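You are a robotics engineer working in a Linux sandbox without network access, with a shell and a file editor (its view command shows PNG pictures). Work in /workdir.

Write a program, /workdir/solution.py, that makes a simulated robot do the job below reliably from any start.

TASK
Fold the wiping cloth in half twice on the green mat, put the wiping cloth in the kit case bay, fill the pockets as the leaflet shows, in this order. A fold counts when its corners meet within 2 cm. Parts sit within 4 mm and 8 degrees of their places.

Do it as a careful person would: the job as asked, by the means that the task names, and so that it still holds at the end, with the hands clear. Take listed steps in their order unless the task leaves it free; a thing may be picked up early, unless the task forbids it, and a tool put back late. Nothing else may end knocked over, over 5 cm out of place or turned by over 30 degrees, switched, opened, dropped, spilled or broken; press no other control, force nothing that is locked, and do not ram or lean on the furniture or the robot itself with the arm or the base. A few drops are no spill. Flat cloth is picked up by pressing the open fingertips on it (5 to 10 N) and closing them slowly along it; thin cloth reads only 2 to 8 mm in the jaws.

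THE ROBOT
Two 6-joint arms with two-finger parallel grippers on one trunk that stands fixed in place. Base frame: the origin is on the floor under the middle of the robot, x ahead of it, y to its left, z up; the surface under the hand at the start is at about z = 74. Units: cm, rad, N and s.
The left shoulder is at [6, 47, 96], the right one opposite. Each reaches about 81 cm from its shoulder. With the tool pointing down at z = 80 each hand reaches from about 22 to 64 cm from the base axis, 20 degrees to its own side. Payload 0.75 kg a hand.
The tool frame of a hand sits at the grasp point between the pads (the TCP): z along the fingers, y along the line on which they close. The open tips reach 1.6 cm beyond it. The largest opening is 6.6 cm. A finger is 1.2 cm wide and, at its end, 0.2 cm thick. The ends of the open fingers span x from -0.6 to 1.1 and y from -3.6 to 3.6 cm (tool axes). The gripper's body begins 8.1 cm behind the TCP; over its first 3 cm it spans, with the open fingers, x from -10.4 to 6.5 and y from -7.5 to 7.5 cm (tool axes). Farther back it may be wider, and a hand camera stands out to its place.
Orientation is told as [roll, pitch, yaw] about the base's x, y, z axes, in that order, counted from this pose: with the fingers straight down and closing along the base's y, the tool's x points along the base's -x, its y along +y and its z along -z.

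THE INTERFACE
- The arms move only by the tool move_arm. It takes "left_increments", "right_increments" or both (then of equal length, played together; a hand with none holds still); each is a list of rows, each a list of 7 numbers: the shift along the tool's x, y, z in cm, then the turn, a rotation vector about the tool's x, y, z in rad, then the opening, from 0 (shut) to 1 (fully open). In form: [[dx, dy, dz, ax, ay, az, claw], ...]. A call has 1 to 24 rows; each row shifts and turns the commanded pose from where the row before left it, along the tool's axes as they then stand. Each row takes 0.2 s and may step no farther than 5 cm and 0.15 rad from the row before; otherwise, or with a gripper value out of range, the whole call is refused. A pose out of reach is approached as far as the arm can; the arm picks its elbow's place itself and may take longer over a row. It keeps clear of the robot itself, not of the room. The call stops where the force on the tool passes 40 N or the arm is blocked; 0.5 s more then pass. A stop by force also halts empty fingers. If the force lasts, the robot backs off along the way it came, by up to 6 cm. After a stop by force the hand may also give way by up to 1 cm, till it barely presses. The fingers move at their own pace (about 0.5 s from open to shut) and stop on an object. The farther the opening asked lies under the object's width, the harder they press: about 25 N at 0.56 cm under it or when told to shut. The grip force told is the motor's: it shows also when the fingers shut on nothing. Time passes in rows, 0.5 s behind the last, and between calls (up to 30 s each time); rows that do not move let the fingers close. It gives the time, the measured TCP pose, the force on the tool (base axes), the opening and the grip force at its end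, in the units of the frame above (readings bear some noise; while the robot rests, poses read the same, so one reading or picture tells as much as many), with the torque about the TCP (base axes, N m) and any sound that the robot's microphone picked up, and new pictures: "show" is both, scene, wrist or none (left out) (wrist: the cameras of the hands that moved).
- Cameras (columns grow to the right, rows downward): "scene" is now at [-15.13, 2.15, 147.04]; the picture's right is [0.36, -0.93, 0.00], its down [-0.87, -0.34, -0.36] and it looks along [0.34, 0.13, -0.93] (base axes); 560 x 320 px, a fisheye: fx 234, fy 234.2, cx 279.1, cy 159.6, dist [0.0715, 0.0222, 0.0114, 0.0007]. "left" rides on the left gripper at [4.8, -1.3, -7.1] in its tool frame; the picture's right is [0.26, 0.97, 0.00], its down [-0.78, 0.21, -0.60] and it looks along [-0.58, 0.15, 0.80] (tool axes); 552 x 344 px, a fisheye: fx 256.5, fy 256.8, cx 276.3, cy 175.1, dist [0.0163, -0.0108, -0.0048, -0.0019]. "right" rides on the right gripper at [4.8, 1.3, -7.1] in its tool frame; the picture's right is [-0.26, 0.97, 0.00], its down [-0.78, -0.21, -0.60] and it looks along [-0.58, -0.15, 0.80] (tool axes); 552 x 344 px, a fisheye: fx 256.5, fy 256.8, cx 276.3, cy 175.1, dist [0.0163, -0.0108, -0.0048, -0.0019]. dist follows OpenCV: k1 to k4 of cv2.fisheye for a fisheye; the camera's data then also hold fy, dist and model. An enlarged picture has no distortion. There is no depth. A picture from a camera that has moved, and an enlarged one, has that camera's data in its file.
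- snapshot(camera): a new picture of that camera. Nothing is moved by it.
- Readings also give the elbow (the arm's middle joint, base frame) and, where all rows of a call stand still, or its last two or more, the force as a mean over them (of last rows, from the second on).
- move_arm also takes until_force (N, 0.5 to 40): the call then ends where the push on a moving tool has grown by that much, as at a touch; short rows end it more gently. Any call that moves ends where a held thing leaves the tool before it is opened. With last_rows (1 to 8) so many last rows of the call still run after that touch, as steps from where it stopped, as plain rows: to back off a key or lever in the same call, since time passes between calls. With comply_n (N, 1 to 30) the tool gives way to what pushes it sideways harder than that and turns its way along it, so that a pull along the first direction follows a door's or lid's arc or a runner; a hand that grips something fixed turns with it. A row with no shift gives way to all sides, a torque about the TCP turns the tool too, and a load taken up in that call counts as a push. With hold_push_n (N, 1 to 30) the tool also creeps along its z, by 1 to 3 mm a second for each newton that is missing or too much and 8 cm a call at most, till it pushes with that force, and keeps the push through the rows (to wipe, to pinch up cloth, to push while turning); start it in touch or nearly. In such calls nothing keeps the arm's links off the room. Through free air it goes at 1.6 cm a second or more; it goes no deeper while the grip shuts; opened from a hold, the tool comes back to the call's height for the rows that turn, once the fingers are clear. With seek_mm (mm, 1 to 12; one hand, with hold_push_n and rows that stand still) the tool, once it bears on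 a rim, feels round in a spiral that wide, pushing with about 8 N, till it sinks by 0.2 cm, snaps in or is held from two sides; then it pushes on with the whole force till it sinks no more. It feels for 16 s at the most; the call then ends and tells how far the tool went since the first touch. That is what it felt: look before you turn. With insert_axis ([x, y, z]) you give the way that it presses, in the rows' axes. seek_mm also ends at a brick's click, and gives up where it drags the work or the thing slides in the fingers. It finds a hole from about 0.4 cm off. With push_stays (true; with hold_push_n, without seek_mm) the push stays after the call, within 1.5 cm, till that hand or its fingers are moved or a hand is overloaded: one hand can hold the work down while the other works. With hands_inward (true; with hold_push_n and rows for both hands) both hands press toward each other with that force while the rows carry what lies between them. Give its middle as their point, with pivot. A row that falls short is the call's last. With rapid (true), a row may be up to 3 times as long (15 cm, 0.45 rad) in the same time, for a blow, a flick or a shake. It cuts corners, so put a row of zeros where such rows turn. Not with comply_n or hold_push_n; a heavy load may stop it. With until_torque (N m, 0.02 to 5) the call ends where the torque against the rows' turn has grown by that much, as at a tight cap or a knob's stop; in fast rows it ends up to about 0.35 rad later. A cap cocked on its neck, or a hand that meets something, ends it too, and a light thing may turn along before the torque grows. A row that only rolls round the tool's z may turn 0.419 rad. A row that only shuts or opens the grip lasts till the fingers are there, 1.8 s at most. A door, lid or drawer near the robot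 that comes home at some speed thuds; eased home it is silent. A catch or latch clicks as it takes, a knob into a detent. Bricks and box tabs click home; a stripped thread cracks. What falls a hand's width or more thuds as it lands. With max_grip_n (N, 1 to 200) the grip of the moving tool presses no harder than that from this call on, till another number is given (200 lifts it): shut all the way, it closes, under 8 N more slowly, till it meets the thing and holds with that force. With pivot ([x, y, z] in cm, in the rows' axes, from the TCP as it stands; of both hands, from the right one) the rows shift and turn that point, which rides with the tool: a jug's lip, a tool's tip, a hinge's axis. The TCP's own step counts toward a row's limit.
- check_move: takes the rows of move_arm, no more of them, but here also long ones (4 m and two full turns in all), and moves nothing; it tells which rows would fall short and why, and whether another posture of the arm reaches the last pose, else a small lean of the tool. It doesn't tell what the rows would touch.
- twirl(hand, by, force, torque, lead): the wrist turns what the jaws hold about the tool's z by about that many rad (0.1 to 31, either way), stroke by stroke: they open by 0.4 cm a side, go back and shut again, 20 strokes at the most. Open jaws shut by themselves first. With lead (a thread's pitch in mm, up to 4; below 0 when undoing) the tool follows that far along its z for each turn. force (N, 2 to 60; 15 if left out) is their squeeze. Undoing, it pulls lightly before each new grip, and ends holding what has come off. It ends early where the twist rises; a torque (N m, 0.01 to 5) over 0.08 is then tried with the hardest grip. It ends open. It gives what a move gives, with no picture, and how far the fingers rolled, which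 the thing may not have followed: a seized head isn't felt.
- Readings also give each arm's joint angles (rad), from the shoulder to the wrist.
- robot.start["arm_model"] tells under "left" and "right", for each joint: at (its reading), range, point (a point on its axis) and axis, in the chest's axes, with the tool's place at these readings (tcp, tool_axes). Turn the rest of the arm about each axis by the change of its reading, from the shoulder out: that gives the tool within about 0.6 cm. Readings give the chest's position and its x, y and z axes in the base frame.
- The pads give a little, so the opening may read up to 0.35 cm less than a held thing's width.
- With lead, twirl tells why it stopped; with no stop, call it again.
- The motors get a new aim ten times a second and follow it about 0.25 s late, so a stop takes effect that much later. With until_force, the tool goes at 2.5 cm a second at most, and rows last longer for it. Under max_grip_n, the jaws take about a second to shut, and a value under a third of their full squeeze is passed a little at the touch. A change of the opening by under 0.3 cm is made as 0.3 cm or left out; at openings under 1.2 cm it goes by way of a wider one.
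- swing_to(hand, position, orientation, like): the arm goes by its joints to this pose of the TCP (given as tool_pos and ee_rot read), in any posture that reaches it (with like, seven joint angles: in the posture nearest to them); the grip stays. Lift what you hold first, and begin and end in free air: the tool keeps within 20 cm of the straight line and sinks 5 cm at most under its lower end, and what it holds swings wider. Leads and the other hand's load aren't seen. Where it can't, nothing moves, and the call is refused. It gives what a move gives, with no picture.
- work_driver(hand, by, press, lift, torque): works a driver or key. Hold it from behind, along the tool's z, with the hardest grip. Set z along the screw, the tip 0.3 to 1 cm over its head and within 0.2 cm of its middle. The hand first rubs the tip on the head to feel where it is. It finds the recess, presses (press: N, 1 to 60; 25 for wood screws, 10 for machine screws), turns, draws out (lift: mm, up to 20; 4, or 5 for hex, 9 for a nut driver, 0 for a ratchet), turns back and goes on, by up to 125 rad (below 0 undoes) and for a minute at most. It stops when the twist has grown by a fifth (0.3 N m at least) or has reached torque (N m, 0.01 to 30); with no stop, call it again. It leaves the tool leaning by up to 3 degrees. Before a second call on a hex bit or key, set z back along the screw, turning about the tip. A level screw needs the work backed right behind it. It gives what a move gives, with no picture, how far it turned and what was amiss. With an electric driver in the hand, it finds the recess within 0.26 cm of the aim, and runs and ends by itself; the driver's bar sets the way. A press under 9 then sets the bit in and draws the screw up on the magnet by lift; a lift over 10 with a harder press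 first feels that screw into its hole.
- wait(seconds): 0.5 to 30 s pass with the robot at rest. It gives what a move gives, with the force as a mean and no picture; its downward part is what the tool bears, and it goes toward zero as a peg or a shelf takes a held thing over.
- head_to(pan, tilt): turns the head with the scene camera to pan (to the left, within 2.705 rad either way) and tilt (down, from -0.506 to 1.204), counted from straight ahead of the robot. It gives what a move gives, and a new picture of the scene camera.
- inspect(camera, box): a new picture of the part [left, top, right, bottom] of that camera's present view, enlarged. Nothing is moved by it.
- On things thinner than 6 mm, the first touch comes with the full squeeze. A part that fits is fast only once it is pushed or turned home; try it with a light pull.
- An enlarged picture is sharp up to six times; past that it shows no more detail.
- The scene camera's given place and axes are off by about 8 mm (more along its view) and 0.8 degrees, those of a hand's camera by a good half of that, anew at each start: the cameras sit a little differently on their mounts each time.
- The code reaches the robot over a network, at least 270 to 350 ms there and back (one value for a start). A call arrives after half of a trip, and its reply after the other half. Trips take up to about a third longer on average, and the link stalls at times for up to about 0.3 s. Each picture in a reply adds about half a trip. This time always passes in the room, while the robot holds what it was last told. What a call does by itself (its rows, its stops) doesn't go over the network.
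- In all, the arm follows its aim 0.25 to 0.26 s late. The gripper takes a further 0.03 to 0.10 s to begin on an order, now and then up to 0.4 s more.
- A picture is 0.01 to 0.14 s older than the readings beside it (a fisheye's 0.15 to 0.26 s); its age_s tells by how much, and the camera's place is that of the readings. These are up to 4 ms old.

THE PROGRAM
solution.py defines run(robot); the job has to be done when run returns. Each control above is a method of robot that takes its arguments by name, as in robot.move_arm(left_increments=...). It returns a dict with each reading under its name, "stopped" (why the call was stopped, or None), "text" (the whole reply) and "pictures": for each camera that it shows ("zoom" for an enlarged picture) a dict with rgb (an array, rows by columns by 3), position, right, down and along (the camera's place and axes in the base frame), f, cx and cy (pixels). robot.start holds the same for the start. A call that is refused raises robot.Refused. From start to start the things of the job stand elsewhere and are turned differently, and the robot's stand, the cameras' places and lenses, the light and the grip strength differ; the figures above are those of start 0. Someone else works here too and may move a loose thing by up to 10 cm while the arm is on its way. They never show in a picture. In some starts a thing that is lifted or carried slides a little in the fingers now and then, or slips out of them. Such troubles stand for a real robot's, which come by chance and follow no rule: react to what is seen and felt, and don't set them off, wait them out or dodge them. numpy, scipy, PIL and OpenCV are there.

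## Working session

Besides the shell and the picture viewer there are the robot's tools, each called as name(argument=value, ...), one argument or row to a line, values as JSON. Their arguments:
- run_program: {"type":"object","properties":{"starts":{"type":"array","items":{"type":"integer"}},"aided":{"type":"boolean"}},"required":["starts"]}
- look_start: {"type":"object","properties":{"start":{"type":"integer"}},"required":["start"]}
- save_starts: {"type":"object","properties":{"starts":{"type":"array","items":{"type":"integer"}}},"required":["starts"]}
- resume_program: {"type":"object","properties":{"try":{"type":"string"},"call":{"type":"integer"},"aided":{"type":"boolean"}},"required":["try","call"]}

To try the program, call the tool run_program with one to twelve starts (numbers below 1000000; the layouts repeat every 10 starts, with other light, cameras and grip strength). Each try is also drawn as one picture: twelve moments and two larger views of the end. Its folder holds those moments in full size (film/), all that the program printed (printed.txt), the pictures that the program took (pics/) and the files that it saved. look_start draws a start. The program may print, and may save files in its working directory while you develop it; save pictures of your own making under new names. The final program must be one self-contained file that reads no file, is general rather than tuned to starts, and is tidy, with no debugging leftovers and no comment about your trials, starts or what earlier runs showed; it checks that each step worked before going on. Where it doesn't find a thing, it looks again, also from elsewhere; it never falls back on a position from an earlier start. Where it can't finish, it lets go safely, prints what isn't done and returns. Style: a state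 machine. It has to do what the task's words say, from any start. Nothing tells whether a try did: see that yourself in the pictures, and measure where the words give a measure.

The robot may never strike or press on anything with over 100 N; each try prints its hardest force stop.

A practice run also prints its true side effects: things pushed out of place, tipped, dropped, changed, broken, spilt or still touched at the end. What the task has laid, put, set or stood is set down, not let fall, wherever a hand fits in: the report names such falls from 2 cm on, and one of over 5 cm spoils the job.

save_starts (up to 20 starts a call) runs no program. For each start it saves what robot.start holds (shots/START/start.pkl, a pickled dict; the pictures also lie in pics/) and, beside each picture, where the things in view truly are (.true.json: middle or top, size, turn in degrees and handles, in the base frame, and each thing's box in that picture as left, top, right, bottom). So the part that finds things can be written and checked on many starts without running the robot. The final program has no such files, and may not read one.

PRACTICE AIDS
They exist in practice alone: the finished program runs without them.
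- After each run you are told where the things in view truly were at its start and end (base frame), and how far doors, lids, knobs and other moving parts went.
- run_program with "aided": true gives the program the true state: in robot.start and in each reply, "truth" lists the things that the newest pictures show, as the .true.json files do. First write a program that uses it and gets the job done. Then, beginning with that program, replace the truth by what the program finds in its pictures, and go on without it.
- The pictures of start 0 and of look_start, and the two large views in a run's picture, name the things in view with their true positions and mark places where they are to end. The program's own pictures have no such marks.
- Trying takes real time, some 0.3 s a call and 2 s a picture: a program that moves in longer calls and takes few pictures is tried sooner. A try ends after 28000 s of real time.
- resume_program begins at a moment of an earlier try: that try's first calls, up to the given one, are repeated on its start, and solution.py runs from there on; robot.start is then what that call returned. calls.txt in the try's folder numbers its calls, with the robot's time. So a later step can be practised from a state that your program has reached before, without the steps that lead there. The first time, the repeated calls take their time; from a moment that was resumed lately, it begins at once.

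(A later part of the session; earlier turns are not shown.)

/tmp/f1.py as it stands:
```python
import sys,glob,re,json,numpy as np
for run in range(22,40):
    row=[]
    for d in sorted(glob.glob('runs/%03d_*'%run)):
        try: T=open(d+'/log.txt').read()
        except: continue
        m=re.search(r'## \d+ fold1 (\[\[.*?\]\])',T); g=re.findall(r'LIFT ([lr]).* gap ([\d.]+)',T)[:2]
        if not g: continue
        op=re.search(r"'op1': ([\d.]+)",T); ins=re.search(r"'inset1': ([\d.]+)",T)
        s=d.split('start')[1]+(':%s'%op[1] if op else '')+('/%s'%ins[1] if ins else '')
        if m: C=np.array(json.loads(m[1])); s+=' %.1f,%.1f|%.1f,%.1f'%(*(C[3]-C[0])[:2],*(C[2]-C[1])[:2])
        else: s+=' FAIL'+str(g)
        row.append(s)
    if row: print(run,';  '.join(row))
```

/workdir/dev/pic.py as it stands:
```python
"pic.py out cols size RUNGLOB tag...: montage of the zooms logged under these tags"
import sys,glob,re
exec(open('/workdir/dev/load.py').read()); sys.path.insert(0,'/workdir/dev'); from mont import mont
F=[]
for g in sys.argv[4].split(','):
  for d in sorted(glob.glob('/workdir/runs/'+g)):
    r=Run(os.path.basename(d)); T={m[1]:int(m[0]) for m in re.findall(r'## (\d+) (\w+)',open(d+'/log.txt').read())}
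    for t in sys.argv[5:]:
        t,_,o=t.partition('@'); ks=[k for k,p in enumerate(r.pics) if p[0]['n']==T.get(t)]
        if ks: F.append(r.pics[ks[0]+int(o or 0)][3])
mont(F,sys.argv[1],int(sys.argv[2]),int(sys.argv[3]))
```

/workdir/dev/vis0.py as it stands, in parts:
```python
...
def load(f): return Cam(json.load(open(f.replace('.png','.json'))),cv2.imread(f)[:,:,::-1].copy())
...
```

```bash
cd /workdir; cat dev/base.py dev/p0.py dev/spy.py dev/build.sh dev/load.py
```

```text
OPT={}
def survey(rig):
    rig.move({a:[a.upright([30,45*a.side,106],0)] for a in rig.arms})
    rig.aim_head(0,0.8)
    sc=rig.zoom(rectangle(np.array([46,4,74.]),0,56,62)); mat=find_mat(sc); V=[]
    for dx,dy,z,yaw,lean in ((-14,16,100,0,0),(-16,16,89,0,0),(-6,16,92,.7,.55),(0,17,92,2.6,0),(0,26,97,2.0,0),(-14,17,89,1.5,0)):
        rig.move({a:[a.upright(at(mat,z)+[dx,dy*a.side,0],-yaw*a.side,lean)] for a in rig.arms},still=3)
        V+=[(a,rig.snapshot(a)) for a in rig.arms]
    mat,ag=calibrate_arms(rig,mat,V); ag2=calibrate_scene(rig,mat,sc)
    note('mat',mat*[1,1,57.3],ag,ag2,'rise',rig.left.rise,'dq',*[np.degrees(a.error[6:]) for a in rig.arms])
    pickle.dump((mat,rig.scene_error,[(a.error,a.rise) for a in rig.arms]),open('cal.pkl','wb'))
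    return mat
def spread(C):
    D=norm(C[:,None]-C[None]); E=norm((C[:,None]-C[None])[...,:2])
    return 'pairs %s diag %s xy %.1f'%(np.array([D[0,3],D[1,2],D[0,1],D[2,3]]).round(1),np.array([D[0,2],D[1,3]]).round(1),E.max())
def tell(rig,tag):
    t=TRUTH['wiping cloth']; C=np.array(t['own_corners'])
    note('##',len(rig.robot.log),tag,t['own_corners'],t['lies_open'],t['top_z'],spread(C)); return C
def look(rig,tag,c,w=40):
    rig.zoom(rectangle(at(c,75),0,w,w)); return tell(rig,tag)
def rel(C,yaw=0): return ((C-at(C.mean(0),74))@rz(yaw)).round(1).tolist()
def true_bay():
    B=np.array(TRUTH['kit case bay']['top']); k=(B-TRUTH['kit case']['centre'])*[1,1,0]; ax=unit(left_of(k))
    to=min([ax,-ax,unit(k),-unit(k)],key=lambda x:abs(wrap(heading(x)+1.571))); return B,to,12.2 if abs(to@ax)>.5 else 9.7
def first(rig,mat,Y):
    park(rig); c=Cloth(rig,mat,54); tell(rig,'start'); note('seen',c.centre,c.length,c.width,c.area)
    goal=np.array([42.,(Y+c.centre[1])/2,0])
    if not fold_by_hanging(rig,c,goal): return
    c=Cloth(rig,goal,44); C=tell(rig,'fold1'); note('MISS1',(C[3]-C[0])[:2].round(1),(C[2]-C[1])[:2].round(1))
    y=c.axis(LEFT); x=-left_of(y); goal=np.array([43.2,Y,0])
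    slide(rig,{a:c.centre+y*a.side*OPT['arm']+x*a.side*OPT['leadin'] for a in rig.arms},c.centre,goal,-heading(y)-OPT['over'],.3)
    c=Cloth(rig,goal,44); C=tell(rig,'turned'); note('MISS1',(C[3]-C[0])[:2].round(1),(C[2]-C[1])[:2].round(1),'len',norm(C[0]-C[1]).round(1),norm(C[2]-C[3]).round(1),heading(c.axis(AHEAD)).round(2))
    return c
def second(rig,c,mat):
    p=at([46,c.centre[1]],0)
    if not fold_by_turning(rig,c,53-.4*(c.centre[1]-5)): return
    c=Cloth(rig,p,32,.4); C=tell(rig,'fold2'); note('MISS2',rel(C),spread(C),'off',(C[[1,2]].mean(0)-C[[0,3]].mean(0)).round(1)); return c if c.length<21 else None
def third(rig,c):
    B,to,half=true_bay(); goal=at(B-to*(half+26.3),0)
    goal+=left_of(to)*(np.clip(goal[0],35,47)-goal[0])
    twist(rig,c.centre,goal,wrap(heading(to)-heading(c.axis(-AHEAD))))
    c=Cloth(rig,goal,32,.4); C=tell(rig,'twisted'); note('MISST',rel(C,heading(to)),spread(C),wrap(heading(to)-heading(c.axis(to))).round(2),(c.centre-goal).round(1))
    B,to,half=true_bay()
    draw_into_bay(rig,c,B,to,half); C=look(rig,'bay',B,36); note('MISS3',rel(C,heading(to)),spread(C),TRUTH['wiping cloth']['lies_open'],'case',(true_bay()[0]-B).round(1))
NAMES=['air duster can','swab tube','solvent bottle','grease stick','wipes box','ferrule cleaner','eye loupe','dust cap pot']
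def mark(rig,tag): note('##',len(rig.robot.log),tag)
def cube(c,w,z0,z1): return np.r_[rectangle(at(c,z0),0,w,w),rectangle(at(c,z1),0,w,w)]
def main(robot):
    rig=Rig(robot); mat=survey(rig); L,R=rig.arms
    rig.move({L:[L.upright([20,72,106],0.9)],R:[R.upright([22,-66,106],-0.9)]})
    rig.aim_head(0.6,0.8)
    rig.zoom(np.r_[rectangle(np.array([49,40,74.]),0,62,46),rectangle(np.array([49,40,84.]),0,62,46)]); mark(rig,'all')
    rig.zoom(cube([36,40],38,74,84)); mark(rig,'near'); rig.zoom(cube([62,38],38,74,84)); mark(rig,'far')
    rig.aim_head(0,0.8)
    K=TRUTH['kit case']; rig.zoom(cube(K['centre'],44,74,78)); mark(rig,'case')
    y=np.radians(K['yaw']); u,w=toward(y),toward(y+np.pi/2)
    for k,n in enumerate(NAMES):
        t=TRUTH[n]; p=np.array(t['centre']); top=t['foot_top_z'][1]
        g=L.upright(at(p,max(top+5,88)),L.bearing(p))
        q=at(np.array(K['centre'])+u*[-9.17,-2.96,3.06,9.07][k%4]+w*[12.6,7.2][k//4],86)
        rig.move({L:[raised(g,5),g],R:[R.upright(q,R.bearing(q)+[0,1.2,-1.2,.6][k%4])]},still=2)
        rig.snapshot(L); mark(rig,'L%d'%k); rig.zoom(cube(p,6,74,top),L); mark(rig,'Z%d'%k)
        if k in (0,3,5): rig.snapshot(R); mark(rig,'R%d'%k)
        rig.move({L:[raised(L.pose,4)]})
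    if NO<2:
        rig.move({L:[L.upright([34,33,104],-.9)],R:[R.upright([34,-33,98],.9)]})
        for k,(yaw,roll) in enumerate(((1.57,0),(1.57,1.57))):
            Rm=tilt(LEFT,1.57)@rz(yaw+roll*(1 if NO else -1))@TOOL_DOWN
            rig.move({R:[Pose(np.array([35,8.,108]),Rm)]},still=2,opening=4)
            rig.zoom(cube([35,2],24,106,110)); mark(rig,'hand%d'%k); note(R.pose)


import os, pickle, time, traceback
np.set_printoptions(precision=2, suppress=True, linewidth=220)
_out = []
def note(*a):
    if not _out: _out.append(open('log.txt', 'w', buffering=1))
    print(*a, file=_out[0])
TRUTH = {}
NO = int(os.getcwd().split('start')[-1].split('_')[0]) if 'start' in os.getcwd() else 0
class Spy:
    def __init__(s, robot):
        s._r = robot; s.start = robot.start; s.Refused = robot.Refused; s.log = []; s._upd(robot.start); s.t0 = time.time()
        pickle.dump(robot.start, open('start.pkl', 'wb'))
    def _upd(s, r):
        for t in r.get('truth') or []: TRUTH[t['name']] = t
    def __getattr__(s, name):
        def f(**kw):
            t = time.time(); r = getattr(s._r, name)(**kw); s._upd(r)
            s.log.append(dict(n=len(s.log) + 1, name=name, kw=kw, wall=time.time() - t, r={k: v for k, v in r.items() if k != 'pictures'},
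                              pics={c: {a: b for a, b in p.items() if a != 'rgb'} for c, p in (r.get('pictures') or {}).items()}))
            if r.get('stopped') or 'out of reach' in r['text']:
                note('   !!', len(s.log), name, r.get('stopped'), [l for l in r['text'].split('\n') if 'out of reach' in l])
            return r
        return f
    def save(s): pickle.dump(s.log, open('log.pkl', 'wb'))
def state(rig, tag, arms=None):
    for a in arms or rig.arms:
        P = a.pose
        note(len(rig.robot.log), tag, a.name[0], P.p, 'tilt', np.degrees(P.R[:2, 2]).round(1), 'F', a.force, 'Tx %.2f' % (P.R.T @ a.torque)[0], 'gap', a.gap, a.squeeze)
def run(robot):
    spy = Spy(robot)
    try: main(spy)
    except Exception: note(traceback.format_exc()); print(traceback.format_exc()[-600:])
    finally: spy.save(); note('wall', time.time() - spy.t0)
#!/bin/bash
cd /workdir; cat src/[1-8]*.py dev/spy.py "$@" > solution.py; python3 -m py_compile solution.py && echo built
import pickle,json,glob,os,sys,cv2,numpy as np
G={}; exec(''.join(open(f).read() for f in sorted(glob.glob('/workdir/src/[1-8]*.py'))),G); globals().update(G)
np.set_printoptions(precision=2,suppress=True,linewidth=220)
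class Run:
    def __init__(s,name):
        s.d='/workdir/runs/'+name+'/'; s.start=pickle.load(open(s.d+'start.pkl','rb')); s.log=pickle.load(open(s.d+'log.pkl','rb'))
        s.rig=Rig(s); s.mat,s.rig.scene_error,E=pickle.load(open(s.d+'cal.pkl','rb'))
        for a,(e,r) in zip(s.rig.arms,E): a.error,a.rise=e,r
        files=sorted(f for f in glob.glob(s.d+'pics/*.png') if not os.path.basename(f).startswith('000')); s.pics=[]
        for e in s.log:
            for c,p in e['pics'].items():
                if files: s.pics.append((e,c,p,files.pop(0)))
    def view(s,k):
        e,c,p,f=s.pics[k]; cam=e['kw'].get('camera',c); arm={a.name:a for a in s.rig.arms}.get(cam)
        return s.rig.corrected(View(dict(p,rgb=cv2.imread(f)[:,:,::-1])),arm)
    def truth(s,k): return {t['name']:t for t in s.pics[k][0]['r'].get('truth') or []}
    def zooms(s): return [k for k,p in enumerate(s.pics) if p[1]=='zoom']
import re
NAMES=['air duster can','swab tube','solvent bottle','grease stick','wipes box','ferrule cleaner','eye loupe','dust cap pot']
def tagged(r,tag,off=0):
    T={m[1]:int(m[0]) for m in re.findall(r'## (\d+) (\S+)',open(r.d+'log.txt').read())}
    ks=[k for k,p in enumerate(r.pics) if p[0]['n']==T.get(tag)]
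    return ks[0]+off if ks else None
def runs(g): return [Run(os.path.basename(d)) for d in sorted(glob.glob('/workdir/runs/'+g)) if os.path.exists(d+'/log.pkl')]
def alltruth(r,n=1e9):
    T={}
    for rep in [r.start]+[e['r'] for e in r.log if e['n']<=n]: T.update({t['name']:t for t in rep.get('truth') or []})
    return T
def bgr(v): return np.ascontiguousarray(np.clip(v.rgb[...,::-1],0,255).astype(np.uint8))
def dots(im,px,col=(0,0,255),r=1):
    for p in np.asarray(px).reshape(-1,2):
        if abs(p).max()<3000: cv2.circle(im,(int(round(p[0]*8)),int(round(p[1]*8))),int(r*8),col,-1,cv2.LINE_AA,3)
    return im
def grid(ims,cols,out='/workdir/view/a.png',size=None):
    ims=[cv2.resize(i,(size,int(size*i.shape[0]/i.shape[1])),interpolation=cv2.INTER_AREA) if size else i for i in ims]
    h=max(i.shape[0] for i in ims); w=max(i.shape[1] for i in ims)
    ims=[np.pad(i,((0,h-i.shape[0]),(0,w-i.shape[1]),(0,0))) for i in ims]
    while len(ims)%cols: ims.append(ims[0]*0)
    cv2.imwrite(out,np.vstack([np.hstack(ims[i:i+cols]) for i in range(0,len(ims),cols)]))
def label(im,t,y=16): cv2.putText(im,str(t),(3,y),0,.55,(0,0,255),1,cv2.LINE_AA); return im
```

```bash
cd /workdir; cat src/40_cloth.py; cat dev/f1.py dev/dry.py dev/k.py
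```

```text
# ---------------------------------------------------------------- seeing the cloth

class Cloth:
    """The cloth's outline as the scene camera, or an arm's, shows it."""

    STEP = 0.15

    def __init__(self, rig, centre, span=50.0, height=0.2, width=None, yaw=0.0, arm=None):
        self.view = rig.zoom(rectangle(at(centre, TABLE), yaw, span, width or span), arm)
        grid = level_grid(at(centre, TABLE + height), yaw, span, width or span, self.STEP)
        mask = sample(yellow_mask(self.view).astype(np.float32), self.view.project(grid)) > 0.5
        labels, _ = ndimage.label(ndimage.binary_opening(mask, iterations=2))
        areas = np.bincount(labels.ravel()) * self.STEP ** 2
        self.points = grid[(labels > 0) & (areas[labels] >= min(25, areas[1:].max(initial=0)))] * [1, 1, 0]
        self.area = len(self.points) * self.STEP ** 2
        if self.area < 3:
            raise Trouble("the cloth is not in view")
        middle, sides, angle = cv2.minAreaRect(self.points[:, :2].astype(np.float32))
        self.centre = at(middle, 0)
        self.length, self.width = max(sides), min(sides)
        self.yaw = np.radians(angle) + (np.pi / 2 if sides[1] > sides[0] else 0)

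    def axis(self, direction):
        """The direction along the cloth's sides that is nearest to this one."""
        return toward(heading(direction) + wrap(self.yaw - heading(direction), np.pi / 2))

    def corner(self, direction):
        return self.points[np.argmax(self.points @ direction)]

    def edge(self, point, direction):
        """Where the line through this point leaves the cloth in this direction."""
        offsets = self.points - point
        return point + direction * (offsets[abs(offsets @ left_of(direction)) < 0.6] @ direction).max()


# ---------------------------------------------------------------- handling cloth

def park(rig, arms=None):
    rig.move({arm: [arm.upright([34, 33 * arm.side, 98], -0.9 * arm.side)] for arm in arms or rig.arms})


def withdraw(rig, arms):
    """Takes the hands up and outward, then out of the scene camera's way."""
    rig.move({arm: [arm.reaching(at(arm.tip + [1, 4 * arm.side, 0], 90), arm.pose.R)] for arm in arms})
    park(rig, arms)


def press_on(rig, goals, opening, force, plumb=False, **options):
    """Lowers the fingertips onto the cloth and presses them on it."""
    for height, step in ((6, 3.0), (2.2, 2.0), (1.2, 0.5), (0.4, 0.4)):
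        rig.move({arm: [raised(goal, height)] for arm, goal in goals.items()}, step, still=1, opening=opening)
    push = dict(hold_push_n=force, **(downward(goals) if plumb else {}))
    rig.grip(goals, [opening] * 8, **push, **options)
    return push


def closing_gaps(opening, last=0.0):
    return [*np.linspace(opening, 1.3, int((opening - 1.3) / 0.45) + 1), last, last, last]


def pinch(rig, plans, force, plumb=False):
    """Presses the open fingers on the cloth and closes them along it, by each arm's (pose, opening) steps."""
    opening = next(iter(plans.values()))[0][1]
    push = press_on(rig, {arm: plan[0][0] for arm, plan in plans.items()}, opening, force, plumb)
    for _ in range(4):
        if rig.follow(plans, **push):
            break
        plans = {arm: plan[min(sum(gap > arm.gap for _, gap in plan[1:]), len(plan) - 3):]
                 for arm, plan in plans.items()}


def edge_pinch_plan(edge, inward, R, opening, thickness, most, margin=0.9, last=0.0):
    """Steps in which one finger stays on the cloth while the other sweeps its edge in along the mat."""
    pinned = at(edge, TABLE) + inward * (opening - margin)
    plan = []
    for gap in closing_gaps(opening, last):
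        angle = min(np.arcsin(min(thickness / max(gap, 1.3), 1)), most)
        height = (max(gap, 0.5) / 2 + 0.2) * np.sin(angle) + 0.5 * abs(R[2, 0])
        plan.append((tipped(pinned - inward * gap / 2 * np.cos(angle) + UP * height, tilt(inward, angle) @ R), gap))
    return plan


def across(arm, tips, closing, least=0.0, facing=1):
    """The tool's turn with a level closing line, leaned inward about that line as far as the reach needs."""
    inward = left_of(closing) * -np.sign(left_of(closing)[1]) * arm.side
    R = rz(heading(inward * facing)) @ TOOL_DOWN
    return tilt(inward, arm.lean_for([tip + UP * height for tip in tips for height in (0, 5)], R, inward, least)) @ R


def let_go(rig, shifts, openings):
    """Opens the fingers step by step, each hand shifting by half of its opening along its direction."""
    rig.play({arm: [(direction * step / 2, STILL, opening) for step, opening in zip(np.diff([0, *openings]), openings)]
              for arm, direction in shifts.items()})


def slide(rig, holds, centre, goal, angle, thickness, stretch=0.04):
    """Slides the cloth under a shut fingertip of each hand, turning it about its centre."""
    steps = np.linspace(0, 1, int(max(abs(angle) * 12, norm((goal - centre)[:2])) / 1.2) + 3)
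    plans = {}
    for arm, hold in holds.items():
        tips = [at(centre + (goal - centre) * t + rz(angle * t) @ (hold - centre) * (1 + stretch * min(1, 4 * t)),
                   TABLE + thickness) for t in steps]
        out = toward(arm.bearing(tips[-1]))
        turns = [rz(arm.bearing(tips[-1]) + angle * (t - 1) * OPT['spin'] - 0.8) @ TOOL_DOWN for t in steps]
        lean = arm.lean_for(tips, turns[-1], out)
        plans[arm] = [(tipped(tip, tilt(out, max(lean * t, arm.lean_for([tip], R, out))) @ R), 0.0) for t, tip, R in zip(steps, tips, turns)]
        plans[arm] += plans[arm][-1:]
    press_on(rig, {arm: plan[0][0] for arm, plan in plans.items()}, 0.0, 4)
    rig.follow(plans, hold_push_n=4)
    rig.move({arm: [raised(arm.pose, 10)] for arm in holds}, step=2)
    withdraw(rig, holds)


def downward(arms):
    """The option that makes the hands press straight down, however they lean."""
    return dict(insert_axis=[float(v) for v in unit(sum(arm.aim.T @ -UP for arm in arms))])


def frame_of(cloth):
    """The middle of the cloth's corners, the direction of its sides that run ahead, and their length."""
    ahead = cloth.axis(AHEAD)
    corners = np.array([cloth.corner(ahead * a + left_of(ahead) * b) for a, b in ((1, 1), (1, -1), (-1, -1), (-1, 1))])
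    sides = corners[:2] - corners[:1:-1]
    if cloth.width > 0.8 * cloth.length:
        return corners.mean(0), unit(unit(corners[:2] - corners[2:]).sum(0)), norm(corners - corners.mean(0)).mean() * np.sqrt(2)
    return corners.mean(0), unit(sides.sum(0)), norm(sides).mean()


def laying_path(drop, low, drag=3):
    """Stations (way back, height, share of the final lean) that lay down a cloth hanging by this much."""
    return [(0, drop + 0.9, 0), (2 + drag, drop - 2.4, 0.2), (drop / 2 + drag, drop / 2, 0.7),
            (drop + drag - 2, low + 1.5, 1), (drop + drag, low, 1)]


def pinch_plan(spot, R, opening=4.4):
    return [(tipped(at(spot, TABLE + 0.15 + 0.5 * abs(R[2, 0])), R), gap) for gap in closing_gaps(opening)]


def fold_by_hanging(rig, cloth, goal):
    """Lifts the cloth by the middle of its sides, so that its halves hang together, and lays it down so."""
    centre, ahead, length = frame_of(cloth)
    offsets = {arm: left_of(ahead) * arm.side * (length / 2 - 1.9) for arm in rig.arms}
    turns = {arm: tilt(-ahead, OPT['bias']) @ across(arm, [at(centre + offsets[arm] + ahead, TABLE)], ahead) for arm in rig.arms}
    pinch(rig, {arm: pinch_plan(centre + offsets[arm], turns[arm], OPT['op1']) for arm in rig.arms}, OPT['f1'], True)

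    def go(*stations, **options):
        rig.move({arm: [arm.reaching(at(point + rz(-heading(ahead) * turned) @ offsets[arm] * 0.99, TABLE + height),
                                     tilt(AHEAD, lean * 0.4) @ rz(-heading(ahead) * turned) @ turns[arm])
                        for point, height, turned, lean in stations] for arm in rig.arms}, **options)

    go((centre, 7, 0, 0), step=1.5, still=1)
    state(rig, 'LIFT'); look(rig, 'lift1', centre, 40)
    if min(arm.gap for arm in rig.arms) < 0.1:
        return False
    drop = length / 2 - 1.7
    begin = goal + AHEAD * 11.25
    end = begin - AHEAD * (drop + 3)
    go((centre, drop + 4, 0, 0), step=2)
    go(*[(centre + (begin - centre) * t, drop + 4, t, 0) for t in (0.25, 0.5, 0.75, 1)], step=2, still=3); look(rig, 'hang1', begin + AHEAD * 6, 40)
    go(*[(begin - AHEAD * back, height, 1, lean) for back, height, lean in laying_path(drop, 1.1)], step=1.2, still=1)
    let_go(rig, {arm: -AHEAD for arm in rig.arms}, (1.5, 2.6, 2.6))
    go((end - AHEAD * 3.2, 2.6, 1, 1), (end - AHEAD * 4.2, 10, 1, 1), step=1.2)
    withdraw(rig, rig.arms)
    return True


def flat_hand(tip, inward, roll, gap, most=1.05):
    """The pose that lies as flat as the table lets it, with the lower fingertip (or the shut tips) at this point."""
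    body = np.array([[x, y, -8.1 - TIP] for x in (-10.4, 6.5) for y in (-7.5, 7.5)])
    for lean in np.arange(most, 0, -0.02):
        R = tilt(inward, lean) @ rz(heading(-left_of(inward)) + roll) @ TOOL_DOWN
        middle = tip + R[:, 1] * np.sign(R[2, 1]) * gap / 2
        if (middle + body @ R.T)[:, 2].min() > TABLE + 0.9:
            return tipped(middle, R)


def hold_down(rig, spot, along):
    """Presses a fingertip of the left hand on the cloth and keeps it pressed."""
    pin = tipped(at(spot, TABLE + 0.5), across(rig.left, [at(spot + along * way, TABLE) for way in (0, 3)], along, 0.7))
    rig.move({rig.left: [Pose(pin.p + LEFT * 6 + UP * 9, pin.R)]}, opening=0)
    press_on(rig, {rig.left: pin}, 0.0, 4, True, push_stays=True)


def push_pin(rig, shift):
    count = int(norm(shift) / 0.4) + 1
    rig.play({rig.left: [(shift / count, STILL, 0.0)] * count + [(STILL, STILL, 0.0)]},
             hold_push_n=4, push_stays=True, **downward([rig.left]))


def lift_pin(rig):
    held = rig.left.pose
    rig.move({rig.left: [raised(held, 6), Pose(held.p + UP * 11 + LEFT * 6, held.R)]}, step=1.5)


def find_mouth(rig, edge, along):
    """Where the right hand's camera sees farthest in under the arched edge, over a finger's width, and how far."""
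    step = 0.1
    centre = at(edge + left_of(along) * 2, TABLE)
    view = rig.zoom(rectangle(centre, heading(along), 7, 7), rig.right)
    grid = level_grid(centre, heading(along), 6, 6, step)
    clear = sample(ndimage.gaussian_filter(view.rgb[..., 1] - view.rgb[..., 0], 2), view.project(grid)) > 0
    depths = np.cumprod(clear, 1).sum(1) * step - 1
    depths = ndimage.uniform_filter1d(ndimage.minimum_filter1d(depths, 11), 5)
    best = np.argmax(depths)
    return edge + along * (best * step - 3), depths[best]


def grip_corner(rig, corner, along, inward, opening=4.4):
    """Arches both layers of the open edge, slips a finger of the right hand under them and runs it to the corner."""
    left, right = rig.arms
    pose = lambda point, height=0.2, gap=opening: flat_hand(at(point, TABLE + height), inward, 0.0, gap)
    hold_down(rig, corner + along * 2 + inward * OPT['inset'], along)
    mouth = corner + along * 7.5
    rig.move({right: [tipped(at(mouth - inward * 10, 90), tilt(inward, 0.75) @ TOOL_DOWN), pose(mouth - inward * 3 + along * 4.8, 8)]}, opening=opening)
    rig.move({right: [pose(mouth - inward * 1.8 + along * 4.8, 2.2)]}, 2.0, still=1)
    for k, way in enumerate(OPT['push']):
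        push_pin(rig, along * way)
        mouth, depth = find_mouth(rig, corner + along * ((left.tip - corner) @ along + 3.3), along)
        C = tell(rig, 'mouth%d' % k); note('MOUTH', np.round([(left.tip - corner) @ along - 2, (mouth - left.tip) @ along, depth], 1))
    for height, step in ((1.3, 1.2), (0.8, 0.5), (0.3, 0.4)):
        rig.move({right: [raised(pose(mouth - inward * 1.8), height)]}, step, still=1)
    down = dict(hold_push_n=3, **downward([right]))
    rig.grip([right], [opening] * 5, **down)
    look(rig, 'arch', mouth, 20); rig.snapshot(right); note('aimed', (right.tip - mouth) @ along)
    inside = mouth + inward * OPT['under']
    rig.follow({right: [(pose(point), opening) for point in [*np.linspace(mouth - inward * 1.8, inside, 10), inside]]}, **down)
    look(rig, 'under', mouth, 20)
    rig.play({right: [(UP * 0.6, STILL, opening)] * 3, left: [(-along * 0.3, STILL, 0.0)] * 3})
    lift_pin(rig)
    hold_down(rig, mouth + along * 5 + inward * 3, along)
    goal = corner + along * OPT['flap'] + inward * OPT['under']
    rig.move({right: [pose(goal + along, 1.2)]}, step=0.6, still=1)
    rig.move({right: [pose(goal, 1.2)]}, step=0.4, still=2)
    rig.follow({right: [(pose(goal, 1.2 + 0.6 * (1 - gap / opening), gap), gap) for gap in closing_gaps(opening)]})
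    held = (right.tip - corner) @ along, (right.tip - corner) @ inward
    C = look(rig, 'shut', goal, 20); rig.snapshot(right)
    note('FLAP shut', *((C[[1, 2]] - right.tip) @ right.pose.R), right.gap, 'reckoned', np.round(held, 2))
    lift_pin(rig)
    park(rig, [left])
    rig.move({right: [Pose(right.pose.p + UP * 4 + along + inward * 0.7, right.pose.R)]}, step=1, still=2)
    C = look(rig, 'check', goal, 16); rig.snapshot(right)
    note('FLAP check', *((C[[1, 2]] - right.tip) @ right.pose.R), right.gap)
    rig.move({right: [Pose(right.pose.p - UP * 2.5 - along - inward * 0.7, right.pose.R)]}, step=1, still=1)
    return held[0] - 1.35, held[1] - 1.1


def fold_by_turning(rig, cloth, farthest):
    """Turns the strip's near half over like a page. Its open side is on the right."""
    left, right = rig.arms
    ahead = cloth.axis(AHEAD)
    aside = left_of(ahead)
    corner = cloth.corner(-ahead - aside)
    width, length = (cloth.corner(aside - ahead) - corner) @ aside, (cloth.corner(ahead - aside) - corner) @ ahead
    flap, depth = grip_corner(rig, corner, ahead, aside)
    seen = Cloth(rig, cloth.centre, 40); C = tell(rig, 'held')
    edge = seen.edge(seen.corner(aside - ahead) - aside * OPT['spine'] + ahead * 2, -ahead)
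    R = across(left, [at(edge, TABLE)], ahead, 0.3)
    pinch(rig, {left: edge_pinch_plan(edge, ahead, R, 4.8, 0.15, 0.1)}, 7, True)
    rig.move({left: [raised(left.pose, 5)], right: [raised(right.pose, 4)]}, step=1.5, still=1)
    state(rig, 'LIFT'); C = look(rig, 'lift2', corner + aside * 8, 26); note('FLAP lift', *((C[[1, 2]] - right.tip) @ right.pose.R))
    if min(arm.gap for arm in rig.arms) < 0.1:
        return False
    ends = {left: (OPT['hem'], width - OPT['spine']), right: (flap, depth)}
    target, radius = corner + ahead * (farthest - corner[0]), length / 2 - 3

    def go(*stations, **options):
        paths = {arm: [] for arm in rig.arms}
        for back, height, roll in stations:
            tips = {arm: at(target - ahead * (along + back) + aside * inset, TABLE + height) for arm, (along, inset) in ends.items()}
            paths[left].append(left.reaching(at(tips[left], TABLE + max(height, 1.8)), R))
            paths[right].append(flat_hand(tips[right], aside, -roll, 0.0, 1.15))
        rig.move(paths, **options)

    go((length - 2 * max(flap, 3) - 6.5, 10, 0.8), (radius + 3, radius - 0.6, 1.3), step=1.5, still=2)
    pass
    ends[left] = (OPT['hem'], ends[right][1] + (left.tip - right.tip) @ aside - OPT['slack'])
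    seen = Cloth(rig, target + ahead * 3 + aside * 6, 14, width=22, yaw=heading(ahead)); C = tell(rig, 'aim')
    found = seen.corner(ahead - aside) - ahead * 0.4
    note('target', found - C[[0, 3]].mean(0), 'moved', (found - target)[:2])
    target = found
    go((radius - 1, radius - 1, 1.7), (radius - 4, radius - 3, 2.1), (4, 6.2, 2.7), step=1.5, still=2)
    seen = Cloth(rig, target, 8, yaw=heading(ahead), arm=right); C = tell(rig, 'late')
    target = seen.corner(ahead - aside) - ahead * 0.4; note('late', target - C[[0, 3]].mean(0))
    go((1.2, 3.9, 2.95), step=1.0, still=1)
    go((0.3, 2.6, 2.98), step=0.7, still=1)
    go((0, 1.8, 2.98), step=0.5, still=1)
    middle = target - ahead * 8 + aside * 8
    C = look(rig, 'laid2', middle, 28); rig.snapshot(right); note('tip', right.tip - target, np.round(ends[right], 2), 'FLAP', *((C[[1, 2]] - right.tip) @ right.pose.R))
    let_go(rig, {left: STILL}, (1.5, 2.8, 2.8))
    rig.move({left: [Pose(left.pose.p + ahead * 0.7 + UP * 4, left.pose.R), Pose(left.pose.p + ahead * 1.5 + aside * 3 + UP * 10, left.pose.R)]}, step=1.2)
    low = right.tip
    rig.follow({right: [(flat_hand(low, aside, -2.98, gap, 1.15), gap) for gap in (0.0, 1.5, 2.2, 3.0, 3.0)]})
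    held = right.pose
    rig.move({right: [Pose(held.p - aside * 4.5 + UP * 1.0, held.R), Pose(held.p - aside * 7 + UP * 9, held.R @ rz(-0.4))]}, step=1.0)
    rig.move({right: [right.upright([42, -25, 96], -1.5)]})
    withdraw(rig, rig.arms)
    return True


def twist(rig, centre, goal, angle):
    """Turns and shifts the folded cloth under the open fingertips of the nearer hand."""
    arm = rig.left if centre[1] + goal[1] > 0 else rig.right
    steps = np.linspace(0, 1, int(max(abs(angle) / 0.1, norm((goal - centre)[:2]))) + 3)
    plan = []
    for t in [*steps, 1]:
        tip = at(centre + (goal - centre) * t, TABLE + 0.7)
        R = rz(arm.bearing(goal) + angle * (t - 0.5)) @ TOOL_DOWN
        out = unit(at(R[:, 0], 0)) * np.sign(R[:, 0] @ (tip - arm.shoulder))
        plan.append((tipped(tip, tilt(out, arm.lean_for([tip], R, out)) @ R), FULL_GAP))
    rig.move({arm: [raised(plan[0][0], 14)]}, opening=FULL_GAP)
    press_on(rig, {arm: plan[0][0]}, FULL_GAP, 5)
    rig.follow({arm: plan}, hold_push_n=5)
    rig.move({arm: [raised(arm.pose, 10)]}, step=2)
    withdraw(rig, [arm])


def shovel(rig, edge, out):
    """Slips a finger of the right hand under the cloth's edge, while the left hand holds the cloth down, and shuts."""
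    arm = rig.right
    spot = at(edge - out * OPT['pin'], TABLE + 0.7)
    pin = tipped(spot, across(rig.left, [spot], left_of(out), 0.68))

    def pose(depth, height, gap=FULL_GAP, aside=0.0):
        lean = 0.8 + (OPT['ramp'] - 0.8) * gap / FULL_GAP
        lower = out * np.cos(lean) - UP * np.sin(lean)
        return tipped(at(edge - out * depth + left_of(out) * aside, TABLE + height) - lower * (gap / 2 + 0.2),
                      tilt(-out, lean) @ rz(heading(left_of(out))) @ TOOL_DOWN)

    rig.move({rig.left: [raised(pin, 12)]}, opening=0)
    push = press_on(rig, {rig.left: pin}, 0.0, 5, True)
    rig.grip([rig.left], [0.0] * 2, **push, push_stays=True)
    rig.move({arm: [arm.reaching(at(edge + out * 10, 90), tilt(-out, 0.65) @ rz(heading(left_of(out))) @ TOOL_DOWN), pose(-2, 8)]}, opening=FULL_GAP)
    for height, step in ((2.2, 2.0), (1.2, 0.5), (0.3, 0.4)):
        rig.move({arm: [pose(-1.5, height)]}, step, still=1)
    down = dict(hold_push_n=OPT['down'], insert_axis=[float(v) for v in arm.aim.T @ -UP])
    rig.grip([arm], [FULL_GAP] * 6, **down)
    low = lambda: rz(-heading(-out)) @ (arm.tip + arm.pose.R[:, 1] * -np.sign(arm.pose.R[2, 1]) * (arm.gap / 2 + 0.2) - edge)
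    note('down', low(), arm.force); look(rig, 'down3', edge, 20)
    depths = np.linspace(-1.5, OPT['under'], 13)
    rig.follow({arm: [(pose(depth, 0, aside=OPT['saw'] * np.sin(k * np.pi / 3)), FULL_GAP) for k, depth in enumerate(depths)] + [(pose(depths[-1], 0), FULL_GAP)]}, **down)
    note('under', low()); look(rig, 'under3', edge, 20); rig.snapshot(arm)
    depth = low()[0]
    rig.follow({arm: [(pose(depth, 0.1 * (FULL_GAP - gap), gap), gap) for gap in closing_gaps(FULL_GAP)]})
    note('shut', low(), arm.gap); look(rig, 'shut3', edge, 20)
    rig.move({rig.left: [raised(rig.left.pose, 5), Pose(rig.left.pose.p + UP * 8 - out * 6, rig.left.pose.R)]}, step=2)


def draw_into_bay(rig, cloth, bay, entry, half):
    """Takes the folded cloth by its spine and draws it over the case's rim, so that it never hangs."""
    arm = rig.right
    out = cloth.axis(entry)
    edge = cloth.edge(cloth.centre, out)
    R = rz(heading(left_of(out))) @ TOOL_DOWN
    shovel(rig, edge, out)
    withdraw(rig, [rig.left])
    hold = at(arm.tip, 0)
    depth = 2.0
    line = at(bay, 0)
    rim, end = line - entry * half, line + entry * (min(half - 0.6, 9.3) - depth)
    angle = wrap(heading(entry) - heading(out))

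    def pose(point, height, turned=1, lead=0.7):
        return arm.reaching(at(point, TABLE + height), rz(angle * turned) @ tilt(out, -lead) @ R)

    rig.move({arm: [pose(hold + out * 1.0, 4, 0, 0.78)]}, step=1, still=1)
    state(rig, 'LIFT', [arm]); look(rig, 'lift3', hold - out * 4, 30)
    lead = 0.35
    high = 9.0
    rig.move({arm: [pose(rim - entry * 13, 6.5), pose(rim - entry * 5, high)]}, step=1.2, still=1)
    rig.settle({arm: pose(rim - entry * 5, high)}, 0.5); look(rig, 'rim3', rim - entry * 8, 36)
    rig.move({arm: [pose(rim + entry * 3, high), pose(rim + entry * 8, high - 2)]}, step=1.2, still=1); look(rig, 'half3', rim, 36)
    rig.move({arm: [pose(end - entry * 3, 4.3, 1, lead), pose(end, 3.0, 1, lead)]}, step=1.2, still=1); look(rig, 'in3', bay, 36)
    rig.move({arm: [pose(end, 1.7, 1, lead)]}, step=1, still=1)
    let_go(rig, {arm: STILL}, (1.8, 2.8, 2.8))
    rig.move({arm: [pose(end + entry * 1.8, 6, 1, lead), pose(end + entry * 1.8, 14, 1, lead)]}, step=1.2)
    rig.move({arm: [arm.upright([25, -55, 102], 0)]})
def main(robot):
    rig=Rig(robot); mat=survey(rig); v=NO//10%100%12; Y=[12,5,5,6,6,5,6,10,5,5][NO%10]
    F=dict(push=[[1.3,.6],[1.3,.6,.6],[1.3,.6,.6,.6]][v%3],inset=[3.5,4.5][v//3%2],flap=[3.7,4.2][v//6],hem=[3.2,2.4][v%2])
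    T=dict(pin=5,saw=0,ramp=1.05,down=3)
    OPT.update(F,**T,under=3.3,spin=1,arm=12,leadin=2,spine=1.8,f1=7,op1=4.4,over=.1,bias=.01,slack=.2); note('VAR',F)
    c=first(rig,mat,Y); c=c and second(rig,c,mat)
    OPT['under']=2.8; c=c and third(rig,c)
"kinematic dry run of solution.py with a fake robot and a fake cloth"
import pickle,sys,os,numpy as np
os.makedirs('/tmp/dry',exist_ok=True); os.chdir('/tmp/dry')
G={}; exec(open('/workdir/solution.py').read(),G); globals().update(G)
LIM=np.array([[-3.05,3.05],[-1.8,1.22],[.04,3.1],[-3.05,3.05],[-1.83,2.19],[-3.05,3.05]])
def margin(a,g):
    q=a.inverse(g); return min((q-LIM[:,0]).min(),(LIM[:,1]-q).min(),(q[4]-.2),(60.3-norm(g.p-g.R[:,2]*a.HAND-a.shoulder))/10)
def dry(no,hook):
    st=pickle.load(open('/workdir/shots/%d/start.pkl'%(no%10),'rb'))
    class F: start=st; log=[]
    rig=Rig(F()); bad=[]
    def play(rows,**o):
        for a,rs in rows.items():
            p,R=a.read
            for s,w,g in rs:
                p,R=p+s,turn(w)@R; m=margin(a,Pose(p,R))
                if m<.02: bad.append((a.name,len(F.log),p.round(0).tolist(),a.inverse(Pose(p,R)).round(1).tolist()))
            a.read=Pose(p,R); a.aim=R; a.opening=g; a.gap=max(g,.2)
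        F.log.append(1); return True
    rig.play=play; return rig,bad
exec(open('/workdir/dev/dry.py').read())
import json,glob,traceback
def fake(centre,l,w,yaw=0):
    c=Cloth0.__new__(Cloth0); c.points=level_grid(at(centre,0),yaw,l,w,.2).reshape(-1,3); c.centre=at(centre,0); c.length,c.width,c.yaw,c.area=l,w,yaw,l*w; return c
Cloth0=Cloth; O=dict(OPT)
for no in range(10):
    T={t['name']:t for t in (lambda j:j if isinstance(j,list) else j['things'])(json.load(open(glob.glob('/workdir/shots/%d/pics/*scene*.true.json'%no)[0])))}
    if 'kit case bay' not in T: print('no bay',no); continue
    rig,bad=dry(no,None); G['TRUTH'].update(T); G['Rig']=lambda r:rig; G['note']=lambda *a:None; rig.zoom=rig.snapshot=lambda *a:None
    mat=np.array(T['green mat']['top']); G['survey']=lambda r:mat; C=np.array(T['wiping cloth']['own_corners'])
    for G["NO"] in [no+10*v for v in map(int,sys.argv[1:])]:
        n=[0]; rig.robot.log.clear(); G['OPT'].update(O)
        def cl(rig,c,*a,**kw):
            n[0]+=1; k=n[0]
            if k==1: return fake(C.mean(0),32.3,32.3,heading(C[2]-C[1]))
            if k==2: return fake(c,16,32.3)
            if k==3: cl.c=c; return fake(c,32.3,16)
            if k==4: return fake(cl.c,32,16)
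            if k<7: return fake(at([53-.4*(cl.c[1]-5)-8,cl.c[1]],0),16,16)
            return fake(c,16,16,heading(G['true_bay']()[1]))
        G['Cloth']=cl; G['find_mouth']=lambda r,e,a:(e,2.); G['tell']=lambda r,t:np.array([[53-.4*(cl.c[1]-5),cl.c[1]-8,74],*[rig.right.tip+rig.right.pose.R@[2.2,0,-2.8]]*2,[53-.4*(cl.c[1]-5),cl.c[1]-8,74]]) if hasattr(cl,'c') else C
        try: G['main'](None)
        except Exception: print(no,G['NO']," ".join(traceback.format_exc().split()[-40:])[-190:])
        seen=set()
        for b in bad:
            if (b[0],b[1]//4) not in seen: print(G['NO'],b); seen.add((b[0],b[1]//4))
        bad.clear()
```

```bash
cd /workdir; ls shots; ls runs | tail -15; python3 - <<'E'
import json,glob
for s in range(10):
    T={}
    for f in sorted(glob.glob(f'/workdir/shots/{s}/pics/*.true.json')):
        d=json.load(open(f))
        L=d if isinstance(d,list) else d.get('things',d)
        for t in L: T[t['name']]=t
    print(s)
    for n,t in T.items():
        print('   ',n,t.get('centre',t.get('top')),t.get('size'),t.get('yaw'))
    if s==0: print(T['eye loupe'])
E
```

```text
0
1
10
11
12
13
14
15
16
17
18
19
2
3
4
5
6
7
8
9
043_start78
043_start89
043_start92
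044_start0
044_start1
044_start108
044_start119
044_start130
044_start42
044_start51
044_start53
044_start64
044_start75
044_start86
044_start97
0
    wiping cloth [48.6, 9.9, 74.1] None None
    green mat [48.5, 10.0, 74.0] [44.0, 44.0] -90.0
    kit case bay [52.5, -25.7, 74.4] [24.4, 19.4] 86.0
    kit case [46.6, -25.3, 76.0] [25.6, 32.4, 4.0] 86.0
    air duster can [72.6, 31.2, 78.8] [4.0, 4.0, 9.6] -16.0
    swab tube [32.3, 37.9, 78.2] [2.5, 2.5, 8.4] -21.0
    solvent bottle [58.7, 54.8, 78.2] [3.4, 3.4, 8.4] -72.0
    grease stick [49.1, 57.6, 77.7] [2.8, 2.8, 7.4] 135.0
    wipes box [37.7, 56.0, 76.9] [4.4, 2.8, 5.8] -66.0
    ferrule cleaner [59.5, 42.1, 78.0] [2.0, 2.0, 8.0] 2.0
    eye loupe [31.7, 58.3, 76.5] [2.9, 2.9, 5.1] 137.0
    dust cap pot [51.2, 33.6, 76.5] [3.6, 3.6, 5.0] 147.0
{'name': 'eye loupe', 'centre': [31.7, 58.3, 76.5], 'size': [2.9, 2.9, 5.1], 'yaw': 137.0, 'tilt': 0, 'foot_top_z': [74.0, 79.1], 'box': [190, 70, 201, 83]}
1
    wiping cloth [48.6, -0.1, 74.1] None None
    green mat [48.5, 0.0, 74.0] [44.0, 44.0] -90.0
    kit case bay [41.4, -34.6, 74.4] [24.4, 19.4] -110.0
    kit case [46.9, -36.6, 76.0] [25.6, 32.4, 4.0] -110.0
    air duster can [58.2, 45.7, 78.8] [4.0, 4.0, 9.6] 67.0
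    swab tube [27.6, 26.1, 78.2] [2.5, 2.5, 8.4] 11.0
    solvent bottle [38.5, 38.1, 78.2] [3.4, 3.4, 8.4] -166.0
    grease stick [49.1, 36.4, 77.7] [2.8, 2.8, 7.4] -159.0
    wipes box [48.0, 29.0, 76.9] [4.4, 2.8, 5.8] 17.0
    ferrule cleaner [68.4, 27.1, 78.0] [2.0, 2.0, 8.0] -70.0
    eye loupe [55.3, 38.1, 76.5] [2.9, 2.9, 5.1] -148.0
    dust cap pot [63.0, 27.1, 76.5] [3.6, 3.6, 5.0] -57.0
2
    wiping cloth [46.5, 2.5, 74.1] None None
    green mat [48.5, 0.0, 74.0] [44.0, 44.0] -90.0
    kit case bay [45.9, -32.7, 74.4] [24.4, 19.4] -87.0
    kit case [51.8, -32.4, 76.0] [25.6, 32.4, 4.0] -87.0
    air duster can [33.8, 42.9, 78.8] [4.0, 4.0, 9.6] 108.0
    swab tube [44.9, 26.8, 78.2] [2.5, 2.5, 8.4] 20.0
    solvent bottle [50.8, 31.5, 78.2] [3.4, 3.4, 8.4] 27.0
    grease stick [67.6, 42.3, 77.7] [2.8, 2.8, 7.4] 81.0
    wipes box [47.7, 41.4, 76.9] [4.4, 2.8, 5.8] -134.0
    ferrule cleaner [68.7, 27.5, 78.0] [2.0, 2.0, 8.0] 110.0
    eye loupe [54.2, 44.1, 76.5] [2.9, 2.9, 5.1] -32.0
    dust cap pot [31.1, 31.9, 76.5] [3.6, 3.6, 5.0] -146.0
3
    wiping cloth [39.8, 6.1, 74.1] None None
    green mat [43.5, 5.0, 74.0] [44.0, 44.0] -90.0
    kit case bay [40.2, -36.2, 74.4] [24.4, 19.4] -89.0
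    kit case [46.1, -36.1, 76.0] [25.6, 32.4, 4.0] -89.0
    air duster can [51.9, 37.9, 78.8] [4.0, 4.0, 9.6] -20.0
    swab tube [30.0, 34.2, 78.2] [2.5, 2.5, 8.4] 108.0
    solvent bottle [65.4, 30.3, 78.2] [3.4, 3.4, 8.4] 106.0
    grease stick [59.5, 32.2, 77.7] [2.8, 2.8, 7.4] -94.0
    wipes box [35.8, 50.6, 76.9] [4.4, 2.8, 5.8] -118.0
    ferrule cleaner [23.8, 36.2, 78.0] [2.0, 2.0, 8.0] 35.0
    eye loupe [42.4, 40.3, 76.5] [2.9, 2.9, 5.1] 45.0
    dust cap pot [68.0, 43.4, 76.5] [3.6, 3.6, 5.0] 7.0
    leaflet [75.2, -14.8, 87.3] [42.0, 19.3, 26.5] -94.0
4
    wiping cloth [47.5, 5.6, 74.1] None None
    green mat [43.5, 5.0, 74.0] [44.0, 44.0] -90.0
    kit case bay [45.4, -33.8, 74.4] [24.4, 19.4] 98.0
    kit case [39.5, -34.6, 76.0] [25.6, 32.4, 4.0] 98.0
    air duster can [30.9, 41.7, 78.8] [4.0, 4.0, 9.6] 116.0
    swab tube [68.8, 23.4, 78.2] [2.5, 2.5, 8.4] -51.0
    solvent bottle [59.4, 37.6, 78.2] [3.4, 3.4, 8.4] 132.0
    grease stick [23.5, 36.2, 77.7] [2.8, 2.8, 7.4] 58.0
    wipes box [29.0, 33.7, 76.9] [4.4, 2.8, 5.8] -107.0
    ferrule cleaner [35.6, 28.7, 78.0] [2.0, 2.0, 8.0] -95.0
    eye loupe [44.8, 30.7, 76.5] [2.9, 2.9, 5.1] 34.0
    dust cap pot [52.9, 41.4, 76.5] [3.6, 3.6, 5.0] 78.0
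5
    wiping cloth [51.0, 3.8, 74.1] None None
    green mat [48.5, 0.0, 74.0] [44.0, 44.0] -90.0
    kit case bay [45.5, -30.7, 74.4] [24.4, 19.4] -175.0
    kit case [46.0, -36.5, 76.0] [25.6, 32.4, 4.0] -175.0
    air duster can [63.5, 35.6, 78.8] [4.0, 4.0, 9.6] 47.0
    swab tube [46.2, 27.2, 78.2] [2.5, 2.5, 8.4] -122.0
    solvent bottle [68.9, 28.1, 78.2] [3.4, 3.4, 8.4] 156.0
    grease stick [70.5, 36.7, 77.7] [2.8, 2.8, 7.4] -84.0
    wipes box [50.7, 36.4, 76.9] [4.4, 2.8, 5.8] 174.0
    ferrule cleaner [32.7, 40.3, 78.0] [2.0, 2.0, 8.0] -67.0
    eye loupe [73.7, 21.3, 76.5] [2.9, 2.9, 5.1] -116.0
    dust cap pot [35.1, 29.7, 76.5] [3.6, 3.6, 5.0] 148.0
6
    wiping cloth [43.2, 8.7, 74.1] None None
    green mat [43.5, 5.0, 74.0] [44.0, 44.0] -90.0
    kit case bay [38.0, -32.7, 74.4] [24.4, 19.4] -91.0
    kit case [43.9, -32.9, 76.0] [25.6, 32.4, 4.0] -91.0
    air duster can [29.5, 54.3, 78.8] [4.0, 4.0, 9.6] -9.0
    swab tube [46.2, 38.1, 78.2] [2.5, 2.5, 8.4] -157.0
    solvent bottle [63.3, 42.7, 78.2] [3.4, 3.4, 8.4] -18.0
    grease stick [50.5, 29.3, 77.7] [2.8, 2.8, 7.4] -138.0
    wipes box [54.2, 36.0, 76.9] [4.4, 2.8, 5.8] -44.0
    ferrule cleaner [27.6, 42.9, 78.0] [2.0, 2.0, 8.0] -79.0
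    eye loupe [36.3, 33.0, 76.5] [2.9, 2.9, 5.1] 168.0
    dust cap pot [27.9, 32.9, 76.5] [3.6, 3.6, 5.0] 120.0
    leaflet [72.6, -17.7, 87.3] [42.0, 19.3, 26.5] -90.0
7
    wiping cloth [43.6, 4.9, 74.1] None None
    green mat [43.5, 5.0, 74.0] [44.0, 44.0] -90.0
    kit case bay [32.6, -28.8, 74.4] [24.4, 19.4] -83.0
    kit case [38.5, -28.1, 76.0] [25.6, 32.4, 4.0] -83.0
    air duster can [67.7, 31.7, 78.8] [4.0, 4.0, 9.6] 178.0
    swab tube [55.0, 39.2, 78.2] [2.5, 2.5, 8.4] 94.0
    solvent bottle [62.0, 41.6, 78.2] [3.4, 3.4, 8.4] -97.0
    grease stick [45.6, 43.5, 77.7] [2.8, 2.8, 7.4] -135.0
    wipes box [23.9, 32.2, 76.9] [4.4, 2.8, 5.8] 119.0
    ferrule cleaner [22.7, 38.9, 78.0] [2.0, 2.0, 8.0] 66.0
    eye loupe [36.2, 40.8, 76.5] [2.9, 2.9, 5.1] 111.0
    dust cap pot [40.3, 29.4, 76.5] [3.6, 3.6, 5.0] 153.0
8
    wiping cloth [48.6, -0.1, 74.1] None None
    green mat [48.5, 0.0, 74.0] [44.0, 44.0] -90.0
    kit case bay [41.8, -32.9, 74.4] [24.4, 19.4] -96.0
    kit case [47.6, -33.5, 76.0] [25.6, 32.4, 4.0] -96.0
    air duster can [44.8, 29.6, 78.8] [4.0, 4.0, 9.6] 157.0
    swab tube [57.2, 37.9, 78.2] [2.5, 2.5, 8.4] 38.0
    solvent bottle [71.9, 23.8, 78.2] [3.4, 3.4, 8.4] -29.0
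    grease stick [65.0, 27.0, 77.7] [2.8, 2.8, 7.4] -102.0
    wipes box [45.1, 46.9, 76.9] [4.4, 2.8, 5.8] 16.0
    ferrule cleaner [29.2, 33.0, 78.0] [2.0, 2.0, 8.0] -178.0
    eye loupe [36.5, 38.9, 76.5] [2.9, 2.9, 5.1] -155.0
    dust cap pot [30.0, 27.2, 76.5] [3.6, 3.6, 5.0] 41.0
9
    wiping cloth [44.6, -0.9, 74.1] None None
    green mat [48.5, 0.0, 74.0] [44.0, 44.0] -90.0
    kit case bay [42.7, -38.0, 74.4] [24.4, 19.4] -76.0
    kit case [48.4, -36.5, 76.0] [25.6, 32.4, 4.0] -76.0
    air duster can [39.9, 27.9, 78.8] [4.0, 4.0, 9.6] 179.0
    swab tube [34.0, 39.7, 78.2] [2.5, 2.5, 8.4] -139.0
    solvent bottle [31.2, 33.3, 78.2] [3.4, 3.4, 8.4] 16.0
    grease stick [50.8, 37.9, 77.7] [2.8, 2.8, 7.4] -91.0
    wipes box [58.6, 46.1, 76.9] [4.4, 2.8, 5.8] -178.0
    ferrule cleaner [54.2, 30.2, 78.0] [2.0, 2.0, 8.0] -49.0
    eye loupe [75.4, 21.2, 76.5] [2.9, 2.9, 5.1] -29.0
    dust cap pot [40.5, 35.8, 76.5] [3.6, 3.6, 5.0] -48.0
```

```bash
cd /workdir; ls runs/044_start0 runs/044_start0/pics | head -70; python3 dev/pic.py view/a.png 3 560 '044_start42' all case L0 R0 R3 Z2
```

```text
runs/044_start0:
cal.pkl
calls.txt
film
film.png
log.pkl
log.txt
pics
printed.txt
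solution.py
start.pkl

runs/044_start0/pics:
000_left.json
000_left.png
000_right.json
000_right.png
000_scene.json
000_scene.png
002_scene.json
002_scene.png
003_zoom.json
003_zoom.png
005_left.json
005_left.png
006_right.json
006_right.png
009_left.json
009_left.png
010_right.json
010_right.png
013_left.json
013_left.png
014_right.json
014_right.png
017_left.json
017_left.png
018_right.json
018_right.png
020_left.json
020_left.png
021_right.json
021_right.png
024_left.json
024_left.png
025_right.json
025_right.png
028_scene.json
028_scene.png
029_zoom.json
029_zoom.png
030_zoom.json
030_zoom.png
031_zoom.json
031_zoom.png
032_scene.json
032_scene.png
033_zoom.json
033_zoom.png
036_left.json
036_left.png
037_zoom.json
037_zoom.png
038_right.json
038_right.png
042_left.json
042_left.png
043_zoom.json
043_zoom.png
047_left.json
```

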